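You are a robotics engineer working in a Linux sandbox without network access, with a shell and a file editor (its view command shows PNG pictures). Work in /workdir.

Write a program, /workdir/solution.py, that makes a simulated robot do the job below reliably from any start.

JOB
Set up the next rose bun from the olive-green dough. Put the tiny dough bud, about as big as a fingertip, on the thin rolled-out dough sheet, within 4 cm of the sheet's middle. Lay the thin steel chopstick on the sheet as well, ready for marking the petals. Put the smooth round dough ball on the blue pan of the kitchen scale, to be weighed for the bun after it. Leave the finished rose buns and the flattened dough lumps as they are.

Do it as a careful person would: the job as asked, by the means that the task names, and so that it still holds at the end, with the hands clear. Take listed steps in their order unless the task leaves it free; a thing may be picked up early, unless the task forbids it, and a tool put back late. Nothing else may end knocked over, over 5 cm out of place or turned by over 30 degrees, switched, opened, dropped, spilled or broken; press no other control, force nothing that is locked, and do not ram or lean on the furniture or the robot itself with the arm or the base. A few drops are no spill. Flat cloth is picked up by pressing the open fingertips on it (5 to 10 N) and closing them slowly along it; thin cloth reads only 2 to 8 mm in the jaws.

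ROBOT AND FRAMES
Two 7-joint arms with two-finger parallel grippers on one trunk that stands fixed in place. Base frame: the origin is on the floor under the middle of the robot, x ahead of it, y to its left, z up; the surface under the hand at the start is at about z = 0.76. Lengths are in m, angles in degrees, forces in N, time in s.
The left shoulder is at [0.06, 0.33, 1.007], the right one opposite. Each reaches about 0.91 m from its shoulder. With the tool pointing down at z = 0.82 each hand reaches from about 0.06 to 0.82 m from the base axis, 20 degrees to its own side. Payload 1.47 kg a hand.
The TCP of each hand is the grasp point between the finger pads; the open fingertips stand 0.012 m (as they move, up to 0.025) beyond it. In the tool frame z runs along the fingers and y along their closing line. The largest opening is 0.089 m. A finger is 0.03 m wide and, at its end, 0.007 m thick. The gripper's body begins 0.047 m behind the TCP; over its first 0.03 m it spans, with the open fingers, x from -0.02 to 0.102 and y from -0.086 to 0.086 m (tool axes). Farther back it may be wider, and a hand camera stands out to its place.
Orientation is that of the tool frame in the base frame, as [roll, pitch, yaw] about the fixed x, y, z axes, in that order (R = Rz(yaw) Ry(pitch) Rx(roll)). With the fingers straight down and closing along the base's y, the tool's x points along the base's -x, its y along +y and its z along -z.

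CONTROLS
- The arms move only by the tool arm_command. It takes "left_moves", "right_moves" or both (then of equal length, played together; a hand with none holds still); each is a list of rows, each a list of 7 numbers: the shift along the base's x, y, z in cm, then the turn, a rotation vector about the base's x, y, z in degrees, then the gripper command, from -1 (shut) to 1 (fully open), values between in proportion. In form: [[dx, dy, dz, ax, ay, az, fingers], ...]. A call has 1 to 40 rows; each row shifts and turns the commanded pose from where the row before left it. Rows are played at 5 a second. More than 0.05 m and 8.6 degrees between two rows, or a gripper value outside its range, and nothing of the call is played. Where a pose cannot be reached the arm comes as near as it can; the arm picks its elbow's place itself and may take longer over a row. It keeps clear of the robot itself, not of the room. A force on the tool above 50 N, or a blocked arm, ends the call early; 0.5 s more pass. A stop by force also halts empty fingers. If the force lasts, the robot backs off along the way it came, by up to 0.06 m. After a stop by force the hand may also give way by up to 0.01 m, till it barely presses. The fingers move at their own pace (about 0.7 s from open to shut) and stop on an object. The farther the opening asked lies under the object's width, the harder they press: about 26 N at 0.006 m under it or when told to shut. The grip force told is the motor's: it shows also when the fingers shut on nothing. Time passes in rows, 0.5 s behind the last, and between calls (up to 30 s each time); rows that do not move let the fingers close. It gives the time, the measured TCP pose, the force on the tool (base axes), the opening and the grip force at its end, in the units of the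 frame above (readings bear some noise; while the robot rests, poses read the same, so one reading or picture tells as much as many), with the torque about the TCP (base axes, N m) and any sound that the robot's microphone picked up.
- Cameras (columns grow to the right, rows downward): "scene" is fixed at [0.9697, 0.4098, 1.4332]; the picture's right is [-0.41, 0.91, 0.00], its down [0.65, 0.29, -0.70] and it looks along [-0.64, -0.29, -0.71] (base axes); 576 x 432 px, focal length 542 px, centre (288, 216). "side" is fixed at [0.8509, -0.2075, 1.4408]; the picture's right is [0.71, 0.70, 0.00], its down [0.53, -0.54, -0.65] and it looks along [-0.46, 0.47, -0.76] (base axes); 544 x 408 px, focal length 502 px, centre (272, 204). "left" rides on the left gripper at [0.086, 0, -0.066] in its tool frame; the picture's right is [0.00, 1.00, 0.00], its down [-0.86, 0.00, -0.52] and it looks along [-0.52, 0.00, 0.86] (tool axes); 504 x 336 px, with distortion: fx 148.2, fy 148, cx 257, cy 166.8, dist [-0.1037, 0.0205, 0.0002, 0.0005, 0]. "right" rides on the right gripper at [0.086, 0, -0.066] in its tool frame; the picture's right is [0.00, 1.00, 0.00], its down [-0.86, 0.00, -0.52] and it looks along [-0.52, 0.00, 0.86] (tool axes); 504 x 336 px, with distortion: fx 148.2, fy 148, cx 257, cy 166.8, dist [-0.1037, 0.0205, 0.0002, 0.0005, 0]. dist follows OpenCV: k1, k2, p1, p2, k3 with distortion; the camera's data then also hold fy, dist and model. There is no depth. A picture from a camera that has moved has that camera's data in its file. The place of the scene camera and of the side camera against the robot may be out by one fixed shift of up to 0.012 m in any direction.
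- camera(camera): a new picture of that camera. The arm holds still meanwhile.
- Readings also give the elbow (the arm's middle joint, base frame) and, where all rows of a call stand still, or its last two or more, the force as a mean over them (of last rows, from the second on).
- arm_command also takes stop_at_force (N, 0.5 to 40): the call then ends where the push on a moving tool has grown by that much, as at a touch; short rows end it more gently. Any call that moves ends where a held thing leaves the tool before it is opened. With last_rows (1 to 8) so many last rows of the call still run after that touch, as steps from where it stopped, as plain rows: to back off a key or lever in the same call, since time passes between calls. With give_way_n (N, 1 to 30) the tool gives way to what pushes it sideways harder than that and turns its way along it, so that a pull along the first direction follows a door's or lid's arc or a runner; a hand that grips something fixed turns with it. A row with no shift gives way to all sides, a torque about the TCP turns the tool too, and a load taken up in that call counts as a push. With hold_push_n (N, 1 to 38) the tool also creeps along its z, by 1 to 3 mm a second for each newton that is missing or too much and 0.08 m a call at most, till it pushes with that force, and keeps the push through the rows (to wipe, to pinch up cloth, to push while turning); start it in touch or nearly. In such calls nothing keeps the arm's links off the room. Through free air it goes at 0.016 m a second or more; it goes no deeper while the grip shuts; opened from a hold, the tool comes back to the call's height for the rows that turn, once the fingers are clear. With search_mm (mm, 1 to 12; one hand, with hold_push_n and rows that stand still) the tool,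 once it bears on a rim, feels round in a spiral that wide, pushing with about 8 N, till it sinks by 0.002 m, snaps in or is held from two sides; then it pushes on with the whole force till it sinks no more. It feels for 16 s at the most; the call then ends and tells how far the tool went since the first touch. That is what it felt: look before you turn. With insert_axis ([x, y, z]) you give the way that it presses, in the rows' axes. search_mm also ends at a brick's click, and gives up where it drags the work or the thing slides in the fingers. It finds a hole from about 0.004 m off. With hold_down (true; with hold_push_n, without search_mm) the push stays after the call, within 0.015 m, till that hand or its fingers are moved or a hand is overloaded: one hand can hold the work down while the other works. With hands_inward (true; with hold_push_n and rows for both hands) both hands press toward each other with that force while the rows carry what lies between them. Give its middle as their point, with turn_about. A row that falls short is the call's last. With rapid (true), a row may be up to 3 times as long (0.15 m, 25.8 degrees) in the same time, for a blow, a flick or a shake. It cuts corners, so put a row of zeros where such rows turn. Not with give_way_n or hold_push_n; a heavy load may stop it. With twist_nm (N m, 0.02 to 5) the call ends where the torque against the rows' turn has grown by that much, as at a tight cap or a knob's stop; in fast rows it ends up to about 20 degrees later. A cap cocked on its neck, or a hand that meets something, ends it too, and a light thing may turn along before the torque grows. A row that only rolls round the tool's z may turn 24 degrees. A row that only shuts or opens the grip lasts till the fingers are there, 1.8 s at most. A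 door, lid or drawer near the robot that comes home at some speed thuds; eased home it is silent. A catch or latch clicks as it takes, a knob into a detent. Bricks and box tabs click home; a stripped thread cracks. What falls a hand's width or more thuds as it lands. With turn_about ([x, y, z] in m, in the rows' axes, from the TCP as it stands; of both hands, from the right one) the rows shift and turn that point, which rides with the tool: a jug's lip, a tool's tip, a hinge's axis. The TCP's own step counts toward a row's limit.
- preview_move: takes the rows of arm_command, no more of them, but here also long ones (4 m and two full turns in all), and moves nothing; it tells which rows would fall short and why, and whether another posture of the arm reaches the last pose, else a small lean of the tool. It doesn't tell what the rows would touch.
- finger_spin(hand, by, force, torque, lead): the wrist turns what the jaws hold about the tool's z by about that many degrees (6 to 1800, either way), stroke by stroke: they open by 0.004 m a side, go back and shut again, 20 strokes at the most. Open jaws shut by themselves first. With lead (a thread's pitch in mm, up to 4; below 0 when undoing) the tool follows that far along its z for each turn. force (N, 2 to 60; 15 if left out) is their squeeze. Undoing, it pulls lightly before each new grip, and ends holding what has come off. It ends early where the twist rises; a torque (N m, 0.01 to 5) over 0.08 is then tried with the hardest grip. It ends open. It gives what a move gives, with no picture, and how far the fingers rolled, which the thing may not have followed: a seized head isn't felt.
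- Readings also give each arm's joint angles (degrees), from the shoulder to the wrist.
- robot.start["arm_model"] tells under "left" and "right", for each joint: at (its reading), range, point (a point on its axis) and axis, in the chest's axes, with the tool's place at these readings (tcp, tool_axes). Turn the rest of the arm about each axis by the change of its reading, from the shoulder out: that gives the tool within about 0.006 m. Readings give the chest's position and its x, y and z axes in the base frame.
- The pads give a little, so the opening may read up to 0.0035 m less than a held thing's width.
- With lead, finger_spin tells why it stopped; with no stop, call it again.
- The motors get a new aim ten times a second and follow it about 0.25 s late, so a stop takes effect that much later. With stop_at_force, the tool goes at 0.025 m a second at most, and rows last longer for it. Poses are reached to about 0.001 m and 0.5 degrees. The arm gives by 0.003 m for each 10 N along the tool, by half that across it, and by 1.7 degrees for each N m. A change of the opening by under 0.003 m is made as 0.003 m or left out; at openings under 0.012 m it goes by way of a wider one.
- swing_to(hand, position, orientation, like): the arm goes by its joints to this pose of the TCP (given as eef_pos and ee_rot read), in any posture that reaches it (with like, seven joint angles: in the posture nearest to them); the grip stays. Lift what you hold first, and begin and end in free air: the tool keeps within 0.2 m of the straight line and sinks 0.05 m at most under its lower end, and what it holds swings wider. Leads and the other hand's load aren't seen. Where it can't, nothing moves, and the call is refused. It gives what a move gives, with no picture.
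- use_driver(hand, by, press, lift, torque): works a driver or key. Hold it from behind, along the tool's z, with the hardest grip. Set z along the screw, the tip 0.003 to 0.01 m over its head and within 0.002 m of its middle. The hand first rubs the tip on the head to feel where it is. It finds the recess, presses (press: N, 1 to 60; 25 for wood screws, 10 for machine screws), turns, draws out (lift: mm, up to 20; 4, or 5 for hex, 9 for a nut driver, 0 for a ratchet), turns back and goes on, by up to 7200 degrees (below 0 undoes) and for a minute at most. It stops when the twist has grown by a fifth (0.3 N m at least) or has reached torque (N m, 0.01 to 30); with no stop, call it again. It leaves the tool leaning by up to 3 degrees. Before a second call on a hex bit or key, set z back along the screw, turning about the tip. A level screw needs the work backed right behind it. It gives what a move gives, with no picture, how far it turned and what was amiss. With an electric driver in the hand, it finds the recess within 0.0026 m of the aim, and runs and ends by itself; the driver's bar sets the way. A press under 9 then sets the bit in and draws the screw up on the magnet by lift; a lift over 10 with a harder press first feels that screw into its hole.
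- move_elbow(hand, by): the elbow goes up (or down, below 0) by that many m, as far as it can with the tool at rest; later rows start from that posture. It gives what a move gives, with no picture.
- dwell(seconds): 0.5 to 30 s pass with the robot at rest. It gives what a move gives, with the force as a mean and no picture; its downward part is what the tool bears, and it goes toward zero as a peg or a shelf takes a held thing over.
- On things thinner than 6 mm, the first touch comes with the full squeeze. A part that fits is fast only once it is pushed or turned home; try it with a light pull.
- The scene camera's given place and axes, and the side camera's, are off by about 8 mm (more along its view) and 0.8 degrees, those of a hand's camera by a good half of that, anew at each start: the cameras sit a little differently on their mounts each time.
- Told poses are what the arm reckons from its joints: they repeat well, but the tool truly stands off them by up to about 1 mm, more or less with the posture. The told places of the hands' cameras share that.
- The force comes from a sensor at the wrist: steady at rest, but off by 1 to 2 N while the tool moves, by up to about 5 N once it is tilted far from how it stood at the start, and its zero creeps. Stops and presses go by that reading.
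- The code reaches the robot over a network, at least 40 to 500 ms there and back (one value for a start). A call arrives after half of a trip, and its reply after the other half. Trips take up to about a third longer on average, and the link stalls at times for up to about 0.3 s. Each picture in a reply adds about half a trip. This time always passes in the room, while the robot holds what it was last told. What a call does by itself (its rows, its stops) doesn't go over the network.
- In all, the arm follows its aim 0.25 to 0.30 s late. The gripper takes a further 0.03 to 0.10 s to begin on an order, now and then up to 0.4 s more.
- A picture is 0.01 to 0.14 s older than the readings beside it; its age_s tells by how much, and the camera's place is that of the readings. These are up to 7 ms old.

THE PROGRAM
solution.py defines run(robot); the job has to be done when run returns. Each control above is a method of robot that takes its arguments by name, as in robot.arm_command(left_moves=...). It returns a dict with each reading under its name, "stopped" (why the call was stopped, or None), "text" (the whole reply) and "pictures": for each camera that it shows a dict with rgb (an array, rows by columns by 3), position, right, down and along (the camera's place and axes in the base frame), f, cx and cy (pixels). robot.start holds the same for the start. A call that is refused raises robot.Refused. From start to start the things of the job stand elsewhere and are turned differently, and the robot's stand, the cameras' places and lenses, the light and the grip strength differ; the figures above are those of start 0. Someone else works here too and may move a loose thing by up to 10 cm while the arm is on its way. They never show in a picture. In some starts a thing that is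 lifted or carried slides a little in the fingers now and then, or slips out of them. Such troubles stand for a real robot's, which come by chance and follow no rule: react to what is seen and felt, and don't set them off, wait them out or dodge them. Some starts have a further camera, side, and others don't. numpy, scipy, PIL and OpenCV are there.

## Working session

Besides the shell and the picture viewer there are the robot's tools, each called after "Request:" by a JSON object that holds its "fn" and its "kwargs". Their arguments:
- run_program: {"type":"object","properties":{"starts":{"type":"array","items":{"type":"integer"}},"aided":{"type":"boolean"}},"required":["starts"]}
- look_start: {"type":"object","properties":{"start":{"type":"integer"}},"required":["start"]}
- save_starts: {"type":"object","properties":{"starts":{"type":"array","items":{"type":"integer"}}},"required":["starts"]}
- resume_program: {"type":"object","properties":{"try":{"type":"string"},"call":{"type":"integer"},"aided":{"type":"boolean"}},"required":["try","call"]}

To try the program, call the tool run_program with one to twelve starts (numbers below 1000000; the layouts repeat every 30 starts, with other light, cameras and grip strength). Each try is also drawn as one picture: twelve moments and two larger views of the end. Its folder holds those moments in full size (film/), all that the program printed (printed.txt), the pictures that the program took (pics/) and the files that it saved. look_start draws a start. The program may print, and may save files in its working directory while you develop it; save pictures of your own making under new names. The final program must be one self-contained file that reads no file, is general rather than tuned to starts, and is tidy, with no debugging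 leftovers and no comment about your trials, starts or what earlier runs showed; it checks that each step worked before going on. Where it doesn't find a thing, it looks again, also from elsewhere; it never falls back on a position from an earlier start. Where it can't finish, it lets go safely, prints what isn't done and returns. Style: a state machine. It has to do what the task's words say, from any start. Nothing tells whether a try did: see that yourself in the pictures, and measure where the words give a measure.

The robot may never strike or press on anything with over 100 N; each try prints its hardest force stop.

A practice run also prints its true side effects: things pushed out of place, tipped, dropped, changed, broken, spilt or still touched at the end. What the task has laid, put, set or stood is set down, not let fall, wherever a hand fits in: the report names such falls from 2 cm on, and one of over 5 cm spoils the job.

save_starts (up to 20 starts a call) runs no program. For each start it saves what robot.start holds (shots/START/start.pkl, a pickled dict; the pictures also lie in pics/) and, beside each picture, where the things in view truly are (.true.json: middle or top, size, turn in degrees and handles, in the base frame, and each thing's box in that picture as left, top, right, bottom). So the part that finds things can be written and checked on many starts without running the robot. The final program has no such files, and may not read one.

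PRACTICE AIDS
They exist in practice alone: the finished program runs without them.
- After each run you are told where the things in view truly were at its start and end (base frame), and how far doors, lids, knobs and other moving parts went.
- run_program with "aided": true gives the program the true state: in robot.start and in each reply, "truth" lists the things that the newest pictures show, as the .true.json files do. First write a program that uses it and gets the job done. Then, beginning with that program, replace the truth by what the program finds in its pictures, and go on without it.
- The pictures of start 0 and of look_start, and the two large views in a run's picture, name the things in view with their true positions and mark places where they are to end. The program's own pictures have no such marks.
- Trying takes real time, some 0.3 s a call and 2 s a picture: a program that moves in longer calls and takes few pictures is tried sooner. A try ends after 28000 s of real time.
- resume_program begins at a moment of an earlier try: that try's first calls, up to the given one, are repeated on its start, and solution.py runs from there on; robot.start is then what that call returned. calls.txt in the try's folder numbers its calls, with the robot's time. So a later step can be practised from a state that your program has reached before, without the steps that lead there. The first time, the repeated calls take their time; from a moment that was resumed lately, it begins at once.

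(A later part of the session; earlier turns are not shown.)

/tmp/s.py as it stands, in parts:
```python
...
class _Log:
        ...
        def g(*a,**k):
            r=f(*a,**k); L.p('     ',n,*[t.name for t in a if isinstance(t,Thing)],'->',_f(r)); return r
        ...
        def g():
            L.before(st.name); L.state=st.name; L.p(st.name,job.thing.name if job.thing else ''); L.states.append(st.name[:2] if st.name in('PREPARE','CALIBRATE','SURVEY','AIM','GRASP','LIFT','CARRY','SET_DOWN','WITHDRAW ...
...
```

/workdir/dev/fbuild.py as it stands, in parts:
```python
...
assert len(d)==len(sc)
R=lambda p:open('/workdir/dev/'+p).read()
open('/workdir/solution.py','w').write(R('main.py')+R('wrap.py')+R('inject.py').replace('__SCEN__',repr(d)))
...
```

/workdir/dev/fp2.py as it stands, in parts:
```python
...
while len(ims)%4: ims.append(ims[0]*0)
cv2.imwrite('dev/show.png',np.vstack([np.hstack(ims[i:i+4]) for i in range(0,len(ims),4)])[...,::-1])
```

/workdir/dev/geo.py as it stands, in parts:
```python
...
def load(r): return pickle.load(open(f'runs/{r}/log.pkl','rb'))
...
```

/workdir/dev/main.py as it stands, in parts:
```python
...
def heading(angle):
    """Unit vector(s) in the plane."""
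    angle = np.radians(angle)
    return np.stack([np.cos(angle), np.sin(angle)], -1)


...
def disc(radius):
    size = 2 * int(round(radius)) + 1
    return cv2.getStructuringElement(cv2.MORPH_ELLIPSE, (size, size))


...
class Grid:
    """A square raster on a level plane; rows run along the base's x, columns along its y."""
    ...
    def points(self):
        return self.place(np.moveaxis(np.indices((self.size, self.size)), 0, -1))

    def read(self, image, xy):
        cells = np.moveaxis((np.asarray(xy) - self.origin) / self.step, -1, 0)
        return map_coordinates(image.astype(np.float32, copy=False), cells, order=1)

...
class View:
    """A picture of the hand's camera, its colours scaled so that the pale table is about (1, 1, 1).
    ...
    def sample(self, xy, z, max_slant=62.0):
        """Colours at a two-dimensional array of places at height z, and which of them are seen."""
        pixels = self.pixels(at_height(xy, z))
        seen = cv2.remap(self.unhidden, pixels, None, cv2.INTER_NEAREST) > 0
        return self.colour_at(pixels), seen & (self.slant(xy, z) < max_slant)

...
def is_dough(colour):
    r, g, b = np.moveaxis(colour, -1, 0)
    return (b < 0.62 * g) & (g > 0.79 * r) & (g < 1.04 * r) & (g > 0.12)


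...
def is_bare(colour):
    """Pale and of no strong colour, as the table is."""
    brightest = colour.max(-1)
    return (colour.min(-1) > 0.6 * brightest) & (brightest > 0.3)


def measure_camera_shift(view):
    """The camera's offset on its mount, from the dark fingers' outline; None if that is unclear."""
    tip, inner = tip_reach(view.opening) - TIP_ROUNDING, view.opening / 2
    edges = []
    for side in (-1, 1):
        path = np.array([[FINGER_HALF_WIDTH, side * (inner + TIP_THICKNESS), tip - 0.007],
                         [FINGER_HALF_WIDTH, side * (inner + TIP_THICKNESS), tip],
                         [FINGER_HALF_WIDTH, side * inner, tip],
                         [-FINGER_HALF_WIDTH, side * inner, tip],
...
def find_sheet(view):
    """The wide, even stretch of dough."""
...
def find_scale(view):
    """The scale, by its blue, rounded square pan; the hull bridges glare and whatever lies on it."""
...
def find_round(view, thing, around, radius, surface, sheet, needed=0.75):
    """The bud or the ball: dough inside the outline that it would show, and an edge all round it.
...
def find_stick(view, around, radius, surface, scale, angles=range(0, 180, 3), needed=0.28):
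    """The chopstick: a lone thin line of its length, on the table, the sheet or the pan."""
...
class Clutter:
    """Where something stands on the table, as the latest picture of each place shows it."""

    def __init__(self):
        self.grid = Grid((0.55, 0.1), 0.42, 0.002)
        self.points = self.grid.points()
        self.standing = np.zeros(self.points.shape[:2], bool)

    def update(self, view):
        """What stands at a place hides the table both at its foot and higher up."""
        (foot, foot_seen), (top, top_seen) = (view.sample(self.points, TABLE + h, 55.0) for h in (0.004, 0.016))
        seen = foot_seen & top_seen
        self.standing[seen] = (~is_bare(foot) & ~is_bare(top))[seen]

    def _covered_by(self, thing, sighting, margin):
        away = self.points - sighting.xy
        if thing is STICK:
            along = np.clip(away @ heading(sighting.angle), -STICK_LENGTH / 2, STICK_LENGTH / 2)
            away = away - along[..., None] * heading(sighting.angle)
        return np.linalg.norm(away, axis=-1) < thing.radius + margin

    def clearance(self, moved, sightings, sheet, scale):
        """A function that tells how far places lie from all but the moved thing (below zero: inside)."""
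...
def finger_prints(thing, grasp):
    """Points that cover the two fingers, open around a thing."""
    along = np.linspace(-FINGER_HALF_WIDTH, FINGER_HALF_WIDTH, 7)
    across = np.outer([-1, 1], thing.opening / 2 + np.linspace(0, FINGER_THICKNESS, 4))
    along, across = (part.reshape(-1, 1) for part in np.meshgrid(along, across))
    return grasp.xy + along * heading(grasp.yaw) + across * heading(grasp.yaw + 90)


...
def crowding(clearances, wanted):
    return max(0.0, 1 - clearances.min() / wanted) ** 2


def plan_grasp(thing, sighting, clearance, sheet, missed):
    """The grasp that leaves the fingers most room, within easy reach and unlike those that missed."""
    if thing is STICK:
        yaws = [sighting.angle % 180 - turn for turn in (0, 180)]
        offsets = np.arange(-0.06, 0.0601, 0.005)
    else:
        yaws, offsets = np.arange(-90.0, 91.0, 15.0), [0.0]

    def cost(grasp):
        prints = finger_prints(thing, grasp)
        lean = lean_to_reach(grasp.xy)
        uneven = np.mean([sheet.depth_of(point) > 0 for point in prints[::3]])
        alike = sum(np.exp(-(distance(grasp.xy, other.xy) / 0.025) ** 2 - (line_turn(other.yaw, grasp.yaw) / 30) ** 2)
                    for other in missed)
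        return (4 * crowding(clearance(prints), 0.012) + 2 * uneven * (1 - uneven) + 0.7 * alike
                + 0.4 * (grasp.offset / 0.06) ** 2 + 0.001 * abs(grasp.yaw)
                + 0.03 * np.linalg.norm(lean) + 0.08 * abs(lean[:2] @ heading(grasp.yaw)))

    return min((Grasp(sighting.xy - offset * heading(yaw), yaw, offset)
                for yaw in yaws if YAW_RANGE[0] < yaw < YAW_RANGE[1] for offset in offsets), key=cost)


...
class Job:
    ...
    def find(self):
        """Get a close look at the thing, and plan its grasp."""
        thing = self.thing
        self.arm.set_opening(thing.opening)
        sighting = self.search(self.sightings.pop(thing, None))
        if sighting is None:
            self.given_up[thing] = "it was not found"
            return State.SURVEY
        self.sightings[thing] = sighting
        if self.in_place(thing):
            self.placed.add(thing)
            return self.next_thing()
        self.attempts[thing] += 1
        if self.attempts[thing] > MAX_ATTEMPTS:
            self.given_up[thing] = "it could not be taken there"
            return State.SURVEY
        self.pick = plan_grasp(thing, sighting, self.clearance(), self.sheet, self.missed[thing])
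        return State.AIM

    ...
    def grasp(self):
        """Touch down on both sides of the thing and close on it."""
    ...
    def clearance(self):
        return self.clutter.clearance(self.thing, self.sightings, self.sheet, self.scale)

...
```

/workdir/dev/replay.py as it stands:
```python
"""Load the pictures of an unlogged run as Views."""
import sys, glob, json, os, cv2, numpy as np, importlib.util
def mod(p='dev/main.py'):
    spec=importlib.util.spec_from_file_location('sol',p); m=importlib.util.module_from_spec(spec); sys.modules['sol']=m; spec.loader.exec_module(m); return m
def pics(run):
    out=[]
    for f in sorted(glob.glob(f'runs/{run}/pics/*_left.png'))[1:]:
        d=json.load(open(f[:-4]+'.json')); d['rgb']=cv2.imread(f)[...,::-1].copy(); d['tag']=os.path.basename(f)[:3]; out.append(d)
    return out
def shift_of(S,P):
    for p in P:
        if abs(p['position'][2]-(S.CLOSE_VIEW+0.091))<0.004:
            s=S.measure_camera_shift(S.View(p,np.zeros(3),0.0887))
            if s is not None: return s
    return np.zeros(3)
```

View /workdir/runs/015_start17484/film.png

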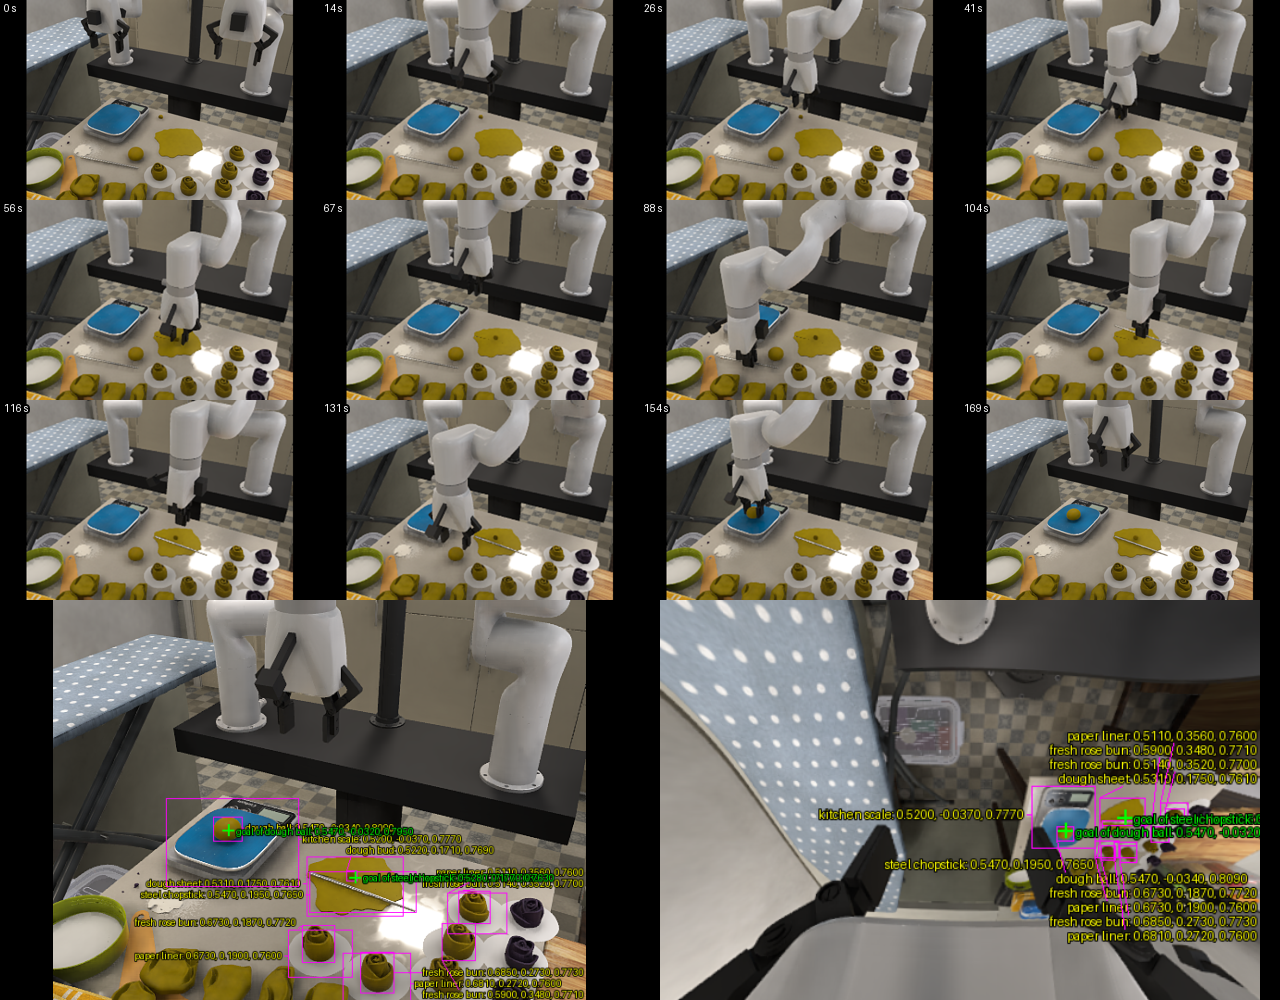

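```bash
cd /workdir && python - <<'E'
import json,glob
for f in sorted(glob.glob('shots/7/**/*scene*.true.json',recursive=True)+glob.glob('shots/37/**/*scene*.true.json',recursive=True)):
    d=json.load(open(f)); items=d if isinstance(d,list) else d.get('things',d)
    print(f)
    for t in items:
        s=json.dumps(t)
        if ('rose bun' in s or 'chopstick' in s or 'liner' in s):
            c=t.get('centre') or t.get('middle')
            if c and 0.55<c[0]<0.66 and 0.15<c[1]<0.23: print('  ',t.get('name'),c,t.get('corners',''))
E
md5sum solution.py dev/main.py
```

```text
shots/37/pics/000_scene.true.json
   steel chopstick [0.571, 0.211, 0.763] 
shots/7/pics/000_scene.true.json
   steel chopstick [0.571, 0.211, 0.763] 
8ac934515ca65bbde793a306da8a21fc  solution.py
8ac934515ca65bbde793a306da8a21fc  dev/main.py
```

```bash
cd /workdir && python - <<'E'
import json,glob
for f in sorted(glob.glob('shots/7/pics/*.true.json')+glob.glob('shots/37/pics/*.true.json')):
    d=json.load(open(f)); items=d if isinstance(d,list) else d.get('things',d)
    for t in items:
        c=t.get('centre') or t.get('middle')
        if c and 0.59<c[0]<0.66 and 0.15<c[1]<0.23: print(f,t.get('name'),c)
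E
python - <<'E'
import sys; sys.path.insert(0,'/workdir/dev'); import os; os.chdir('/workdir')
from replay import *
S=mod(); P=pics('014_start127'); sh=shift_of(S,P); ims=[]
for p in (P[2],P[-1]):
    v=S.View(p,sh,0.028); G=S.Grid((0.59,0.19),0.11,0.0005); col,_=v.sample(G.points(),S.TABLE+0.002)
    im=np.clip(col*170,0,255).astype(np.uint8); cv2.putText(im,p['tag'],(3,14),0,0.5,(255,0,0),1)
    for k in range(0,441,40): cv2.line(im,(0,k),(12,k),(255,0,0),1); cv2.line(im,(428,k),(440,k),(255,0,0),1)
    ims.append(im); print(p['tag'],p['position'])
cv2.imwrite('dev/show.png',np.hstack(ims)[...,::-1])
E
```

```text
010 [0.5421, 0.096, 0.9856]
098 [0.542, 0.0924, 0.9862]
```

View /workdir/dev/show.png

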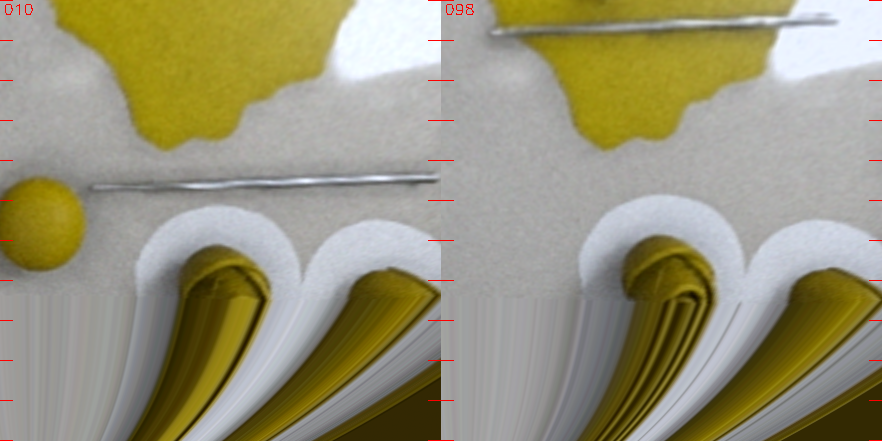

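```bash
cd /workdir && python - <<'E'
import sys; sys.path.insert(0,'dev')
from replay import *
S=mod(); P=pics('014_start127'); sh=shift_of(S,P); ims=[]
for p in P: print(p['tag'],np.round(p['position'],3), np.round(p['right'],2))
sel=[p for p in P if 42<int(p['tag'])<62]
for p in sel[:3]:
    v=S.View(p,sh,0.015); G=S.Grid((0.585,0.215),0.09,0.0004); col,seen=v.sample(G.points(),S.TABLE+0.001,75)
    im=np.clip(col*160,0,255).astype(np.uint8); cv2.putText(im,p['tag'],(3,14),0,0.5,(255,0,0),1)
    ims.append(im)
cv2.imwrite('dev/show.png',np.hstack(ims)[...,::-1])
E
```

```text
005 [0.536 0.2   1.066] [-0.   -1.    0.01]
007 [0.644 0.183 0.942] [-0. -1. -0.]
010 [0.542 0.096 0.986] [ 0. -1.  0.]
014 [0.43  0.081 0.94 ] [ 0. -1. -0.]
017 [0.475 0.08  0.906] [-0.01 -1.   -0.  ]
029 [0.475 0.08  0.867] [ 0. -1.  0.]
032 [0.564 0.181 0.867] [-0. -1.  0.]
041 [0.542 0.093 0.986] [ 0. -1.  0.]
045 [0.613 0.214 0.941] [-0.   -1.   -0.01]
049 [0.573 0.128 0.906] [-1.   -0.03 -0.  ]
057 [0.575 0.127 0.866] [-1.   -0.04  0.  ]
060 [0.498 0.106 0.867] [-1.   -0.04  0.  ]
069 [0.542 0.093 0.986] [ 0. -1. -0.]
073 [0.631 0.099 0.94 ] [-0.01 -1.   -0.  ]
076 [0.675 0.101 0.906] [ 0.   -1.    0.01]
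087 [0.675 0.1   0.868] [-0. -1. -0.]
091 [ 0.581 -0.034  0.897] [-0. -1. -0.]
098 [0.542 0.092 0.986] [-0. -1. -0.]
```

View /workdir/dev/show.png

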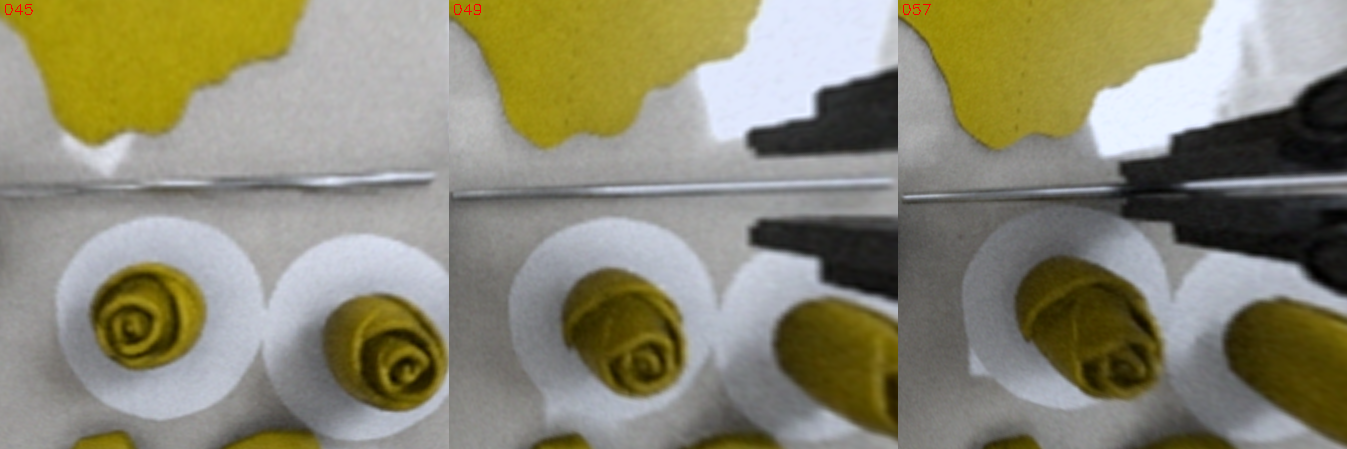

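```bash
cd /workdir && python - <<'E'
import sys; sys.path.insert(0,'dev')
from replay import *
S=mod(); ims=[]
runs=sorted(os.path.basename(x) for x in glob.glob('runs/014_*')+glob.glob('runs/015_*'))
for run in runs:
    P=pics(run); sh=shift_of(S,P); sheet=S.find_sheet(S.View(P[0],sh,0.0887))
    p=P[1]; v=S.View(p,sh,0.0887)
    lin=sheet.xy+(0.145,0.009)
    ring=(lin+0.034*S.heading(np.arange(100,260,10)))[None]
    tab=(lin+0.052*S.heading(np.arange(170,260,6)))[None]
    a,_=v.sample(ring,S.TABLE+0.002); b,_=v.sample(tab,S.TABLE+0.002)
    f=lambda c:np.percentile(c[...,2]/c[...,0],[15,50,85]).round(3)
    print(run,'liner b/r',f(a),'lum',np.median(a[...,1]).round(2),'table b/r',f(b),'lum',np.median(b[...,1]).round(2))
E
```

```text
014_start116 liner b/r [1.067 1.071 1.074] lum 1.28 table b/r [0.967 0.973 0.977] lum 1.13
014_start117 liner b/r [1.113 1.125 1.133] lum 1.14 table b/r [1.003 1.005 1.011] lum 1.0
014_start118 liner b/r [1.069 1.075 1.081] lum 1.15 table b/r [0.982 0.985 0.989] lum 1.03
014_start119 liner b/r [1.073 1.079 1.088] lum 1.22 table b/r [0.96  0.967 0.973] lum 1.08
014_start120 liner b/r [1.089 1.097 1.104] lum 1.37 table b/r [0.988 0.993 0.999] lum 1.19
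014_start121 liner b/r [1.087 1.093 1.1  ] lum 1.15 table b/r [0.977 0.992 1.012] lum 1.02
014_start122 liner b/r [1.071 1.08  1.087] lum 1.09 table b/r [0.963 0.97  0.977] lum 1.0
014_start123 liner b/r [1.095 1.105 1.112] lum 1.21 table b/r [0.988 0.996 0.998] lum 1.04
014_start124 liner b/r [1.098 1.104 1.109] lum 1.23 table b/r [0.999 1.002 1.011] lum 1.11
014_start125 liner b/r [1.064 1.085 1.097] lum 1.13 table b/r [0.963 0.976 0.99 ] lum 1.02
014_start126 liner b/r [1.088 1.094 1.099] lum 1.36 table b/r [0.983 0.986 0.992] lum 1.18
014_start127 liner b/r [1.081 1.086 1.104] lum 1.25 table b/r [0.975 0.991 1.025] lum 0.9
015_start1008 liner b/r [1.081 1.09  1.093] lum 1.2 table b/r [1.01  1.016 1.018] lum 1.1
015_start140817 liner b/r [1.117 1.139 1.147] lum 1.29 table b/r [0.976 0.993 1.008] lum 1.16
015_start17484 liner b/r [1.089 1.101 1.108] lum 1.08 table b/r [0.971 0.978 0.986] lum 0.97
015_start2019 liner b/r [1.106 1.119 1.129] lum 1.13 table b/r [0.987 0.996 1.002] lum 1.02
015_start251928 liner b/r [1.086 1.124 1.143] lum 1.34 table b/r [0.971 0.979 0.984] lum 1.17
015_start28595 liner b/r [1.081 1.088 1.094] lum 1.24 table b/r [0.982 0.992 0.994] lum 1.07
015_start3040 liner b/r [1.073 1.078 1.083] lum 1.31 table b/r [0.968 0.972 0.983] lum 1.12
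015_start39706 liner b/r [1.066 1.076 1.079] lum 1.32 table b/r [0.967 0.972 0.986] lum 1.12
015_start4151 liner b/r [1.112 1.12  1.125] lum 1.28 table b/r [1.001 1.011 1.016] lum 1.1
015_start5262 liner b/r [1.097 1.103 1.108] lum 1.24 table b/r [0.99  0.996 0.999] lum 1.09
015_start6373 liner b/r [1.078 1.088 1.097] lum 1.14 table b/r [0.972 0.977 0.987] lum 1.04
015_start763039 liner b/r [1.083 1.088 1.095] lum 1.24 table b/r [0.976 0.987 1.002] lum 1.03
```

```bash
cd /workdir && cp solution.py dev/solution_24of24.py && python - <<'E'
p='dev/main.py'
s=open(p).read()
def rep(a,b):
    global s
    assert s.count(a)==1,a
    s=s.replace(a,b)
rep('''def measure_camera_shift(view):''','''def is_paper(colour):
    """Whiter than the table, as the liners under the buns are."""
    return is_bare(colour) & (colour[..., 2] > 1.045 * colour[..., 0])


def measure_camera_shift(view):''')
rep('''    """Where something stands on the table, as the latest picture of each place shows it."""''',
    '''    """Where things stand on the table and where paper lies, as the latest picture of each place shows it."""''')
rep('''        self.standing = np.zeros(self.points.shape[:2], bool)
''','''        self.standing = np.zeros(self.points.shape[:2], bool)
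        self.paper = np.zeros_like(self.standing)
''')
rep('''        self.standing[seen] = (~is_bare(foot) & ~is_bare(top))[seen]
''','''        self.standing[seen] = (~is_bare(foot) & ~is_bare(top))[seen]
        near_dough = cv2.dilate(is_dough(top).astype(np.uint8), disc(0.025 / self.grid.step)) > 0
        self.paper[seen] = (is_paper(foot) & near_dough)[seen]

    def paper_share(self, places):
        """What part of these places is on paper, which a finger would drag along with its bun."""
        return self.grid.read(self.paper, places).mean()
''')
rep('''def plan_grasp(thing, sighting, clearance, sheet, missed):''','''def plan_grasp(thing, sighting, clearance, paper_share, sheet, missed):''')
rep('''        return (4 * crowding(clearance(prints), 0.012) + 2 * uneven * (1 - uneven) + 0.7 * alike
                + 0.4 * (grasp.offset / 0.06) ** 2 + 0.001 * abs(grasp.yaw)
''','''        return (4 * crowding(clearance(prints), 0.012) + 2 * paper_share(prints) + 2 * uneven * (1 - uneven)
                + 0.7 * alike + 0.4 * (grasp.offset / 0.06) ** 2 + 0.001 * abs(grasp.yaw)
''')
rep('''        self.pick = plan_grasp(thing, sighting, self.clearance(), self.sheet, self.missed[thing])
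''','''        self.pick = plan_grasp(thing, sighting, self.clearance(), self.clutter.paper_share, self.sheet,
                               self.missed[thing])
''')
open(p,'w').write(s)
E
awk 'length>120' dev/main.py | wc -l; python - <<'E'
import sys; sys.path.insert(0,'dev')
from replay import *
S=mod()
runs=sorted(os.path.basename(x) for x in glob.glob('runs/014_*')+glob.glob('runs/015_*'))
for run in runs:
    P=pics(run); sh=shift_of(S,P); C=S.Clutter()
    v=S.View(P[2],sh,0.0887); sheet=S.find_sheet(v); scale=S.find_scale(v)
    if sheet is None or scale is None: print(run,'skip'); continue
    aim=[i for i,p in enumerate(P) if abs(p['position'][2]-0.906)<0.003]
    out=[]
    for k,thing in enumerate(S.THINGS):
        i=aim[k]
        for j,p in enumerate(P[:i]):
            if p['position'][2]>0.93: v=S.View(p,sh,0.0887 if j<3 else thing.opening); C.update(v)
        around=np.array(P[i-1]['position'][:2])-(0.041,0)
        s=S.find_stick(v,around,0.05,S.TABLE,scale) if thing is S.STICK else S.find_round(v,thing,around,0.05,S.TABLE,sheet)
        cl=C.clearance(thing,{thing:s},sheet,scale)
        old=S.plan_grasp(thing,s,cl,lambda p:0,sheet,[]); new=S.plan_grasp(thing,s,cl,C.paper_share,sheet,[])
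        d=lambda g:f"yaw {g.yaw:.0f} off {g.offset:.3f} paper {C.paper_share(S.finger_prints(thing,g)):.2f} clr {cl(S.finger_prints(thing,g)).min():.3f}"
        if d(old)!=d(new): out.append(f"{thing.name}: {d(old)} -> {d(new)}")
    print(run,out)
E
```

```text
0
014_start116 ['dough bud: yaw 0 off 0.000 paper 0.13 clr 0.012 -> yaw -90 off 0.000 paper 0.00 clr 0.014', 'dough ball: yaw 0 off 0.000 paper 0.13 clr 0.029 -> yaw 30 off 0.000 paper 0.00 clr 0.042']
014_start117 ['dough ball: yaw 0 off 0.000 paper 0.07 clr 0.030 -> yaw 15 off 0.000 paper 0.00 clr 0.034']
014_start118 ['dough bud: yaw 0 off 0.000 paper 0.10 clr 0.011 -> yaw 60 off 0.000 paper 0.00 clr 0.012', 'dough ball: yaw 0 off 0.000 paper 0.10 clr 0.027 -> yaw 15 off 0.000 paper 0.00 clr 0.033']
014_start119 ['dough bud: yaw 0 off 0.000 paper 0.04 clr 0.011 -> yaw -75 off 0.000 paper 0.00 clr 0.013', 'dough ball: yaw 0 off 0.000 paper 0.05 clr 0.027 -> yaw 15 off 0.000 paper 0.00 clr 0.033']
014_start120 ['dough bud: yaw 0 off 0.000 paper 0.03 clr 0.012 -> yaw 60 off 0.000 paper 0.00 clr 0.013', 'dough ball: yaw 0 off 0.000 paper 0.07 clr 0.027 -> yaw 15 off 0.000 paper 0.00 clr 0.033']
014_start121 ['dough bud: yaw 0 off 0.000 paper 0.04 clr 0.012 -> yaw -75 off 0.000 paper 0.00 clr 0.012', 'dough ball: yaw 0 off 0.000 paper 0.13 clr 0.028 -> yaw 30 off 0.000 paper 0.00 clr 0.043']
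014_start122 ['dough bud: yaw 0 off 0.000 paper 0.08 clr 0.012 -> yaw 60 off 0.000 paper 0.00 clr 0.012', 'dough ball: yaw 0 off 0.000 paper 0.16 clr 0.028 -> yaw 30 off 0.000 paper 0.00 clr 0.042']
014_start123 ['dough bud: yaw 0 off 0.000 paper 0.06 clr 0.012 -> yaw -90 off 0.000 paper 0.00 clr 0.013', 'dough ball: yaw 0 off 0.000 paper 0.02 clr 0.028 -> yaw 15 off 0.000 paper 0.00 clr 0.034']
014_start124 ['dough bud: yaw 0 off 0.000 paper 0.15 clr 0.012 -> yaw 60 off 0.000 paper 0.00 clr 0.011', 'dough ball: yaw 0 off 0.000 paper 0.07 clr 0.028 -> yaw 15 off 0.000 paper 0.00 clr 0.034']
014_start125 ['dough bud: yaw 0 off 0.000 paper 0.22 clr 0.011 -> yaw 60 off 0.000 paper 0.01 clr 0.012', 'dough ball: yaw 0 off 0.000 paper 0.08 clr 0.029 -> yaw 30 off 0.000 paper 0.00 clr 0.043']
014_start126 []
014_start127 ['dough bud: yaw 0 off 0.000 paper 0.08 clr 0.011 -> yaw -75 off 0.000 paper 0.00 clr 0.013', 'chopstick: yaw -88 off 0.005 paper 0.09 clr 0.014 -> yaw -88 off 0.020 paper 0.00 clr 0.023', 'dough ball: yaw 0 off 0.000 paper 0.09 clr 0.029 -> yaw 15 off 0.000 paper 0.00 clr 0.032']
015_start1008 []
015_start140817 ['dough ball: yaw 0 off 0.000 paper 0.02 clr 0.028 -> yaw 15 off 0.000 paper 0.00 clr 0.034']
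015_start17484 ['dough bud: yaw 0 off 0.000 paper 0.07 clr 0.012 -> yaw 60 off 0.000 paper 0.00 clr 0.013', 'dough ball: yaw 0 off 0.000 paper 0.04 clr 0.028 -> yaw 15 off 0.000 paper 0.00 clr 0.034']
015_start2019 ['dough bud: yaw 0 off 0.000 paper 0.09 clr 0.012 -> yaw 60 off 0.000 paper 0.00 clr 0.011', 'dough ball: yaw 0 off 0.000 paper 0.07 clr 0.028 -> yaw 15 off 0.000 paper 0.01 clr 0.034']
015_start251928 ['dough bud: yaw 0 off 0.000 paper 0.16 clr 0.012 -> yaw -90 off 0.000 paper 0.00 clr 0.012', 'dough ball: yaw 0 off 0.000 paper 0.10 clr 0.028 -> yaw 30 off 0.000 paper 0.00 clr 0.043']
015_start28595 ['dough bud: yaw 0 off 0.000 paper 0.08 clr 0.013 -> yaw 60 off 0.000 paper 0.00 clr 0.014', 'dough ball: yaw 0 off 0.000 paper 0.04 clr 0.028 -> yaw 15 off 0.000 paper 0.00 clr 0.034']
015_start3040 ['dough bud: yaw 0 off 0.000 paper 0.01 clr 0.011 -> yaw 60 off 0.000 paper 0.00 clr 0.012', 'dough ball: yaw 0 off 0.000 paper 0.05 clr 0.028 -> yaw 30 off 0.000 paper 0.00 clr 0.041']
015_start39706 ['dough bud: yaw 0 off 0.000 paper 0.11 clr 0.011 -> yaw -75 off 0.000 paper 0.00 clr 0.012', 'dough ball: yaw 0 off 0.000 paper 0.15 clr 0.028 -> yaw 30 off 0.000 paper 0.01 clr 0.042']
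015_start4151 []
015_start5262 ['dough bud: yaw 0 off 0.000 paper 0.06 clr 0.011 -> yaw 60 off 0.000 paper 0.00 clr 0.013']
015_start6373 ['dough bud: yaw 0 off 0.000 paper 0.14 clr 0.014 -> yaw -90 off 0.000 paper 0.00 clr 0.013', 'dough ball: yaw 0 off 0.000 paper 0.06 clr 0.029 -> yaw 15 off 0.000 paper 0.00 clr 0.034']
015_start763039 ['dough bud: yaw 0 off 0.000 paper 0.10 clr 0.013 -> yaw 45 off 0.000 paper 0.02 clr 0.011', 'dough ball: yaw 0 off 0.000 paper 0.05 clr 0.029 -> yaw 15 off 0.000 paper 0.00 clr 0.035']
```

```bash
cd /workdir && python - <<'E'
p='dev/main.py'
s=open(p).read()
def rep(a,b):
    global s
    assert s.count(a)==1,a
    s=s.replace(a,b)
rep('''        return (4 * crowding(clearance(prints), 0.012) + 2 * paper_share(prints) + 2 * uneven * (1 - uneven)
                + 0.7 * alike + 0.4 * (grasp.offset / 0.06) ** 2 + 0.001 * abs(grasp.yaw)
''','''        dragged = paper_share(prints) if thing.tip_gap < 0 else 0.0
        return (4 * crowding(clearance(prints), 0.012) + 2 * uneven * (1 - uneven) + 2 * dragged + 0.7 * alike
                + 0.4 * (grasp.offset / 0.06) ** 2 + 0.001 * abs(grasp.yaw)
''')
rep('''which a finger would drag along with its bun."""''','''which a sliding fingertip would drag along with its bun."""''')
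open(p,'w').write(s)
E
awk 'length>120' dev/main.py | wc -l; cp dev/main.py solution.py; python -c "import solution"; diff dev/solution_24of24.py solution.py; md5sum solution.py
```

```text
0
291a292,296
> def is_paper(colour):
>     """Whiter than the table, as the liners under the buns are."""
>     return is_bare(colour) & (colour[..., 2] > 1.045 * colour[..., 0])
> 
> 
541c546
<     """Where something stands on the table, as the latest picture of each place shows it."""
---
>     """Where things stand on the table and where paper lies, as the latest picture of each place shows it."""
546a552
>         self.paper = np.zeros_like(self.standing)
552a559,564
>         near_dough = cv2.dilate(is_dough(top).astype(np.uint8), disc(0.025 / self.grid.step)) > 0
>         self.paper[seen] = (is_paper(foot) & near_dough)[seen]
> 
>     def paper_share(self, places):
>         """What part of these places is on paper, which a sliding fingertip would drag along with its bun."""
>         return self.grid.read(self.paper, places).mean()
593c605
< def plan_grasp(thing, sighting, clearance, sheet, missed):
---
> def plan_grasp(thing, sighting, clearance, paper_share, sheet, missed):
607c619,620
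<         return (4 * crowding(clearance(prints), 0.012) + 2 * uneven * (1 - uneven) + 0.7 * alike
---
>         dragged = paper_share(prints) if thing.tip_gap < 0 else 0.0
>         return (4 * crowding(clearance(prints), 0.012) + 2 * uneven * (1 - uneven) + 2 * dragged + 0.7 * alike
824c837,838
<         self.pick = plan_grasp(thing, sighting, self.clearance(), self.sheet, self.missed[thing])
---
>         self.pick = plan_grasp(thing, sighting, self.clearance(), self.clutter.paper_share, self.sheet,
>                                self.missed[thing])
a3b7d9c608df6d144e9b16e7aa0f42b3  solution.py
```

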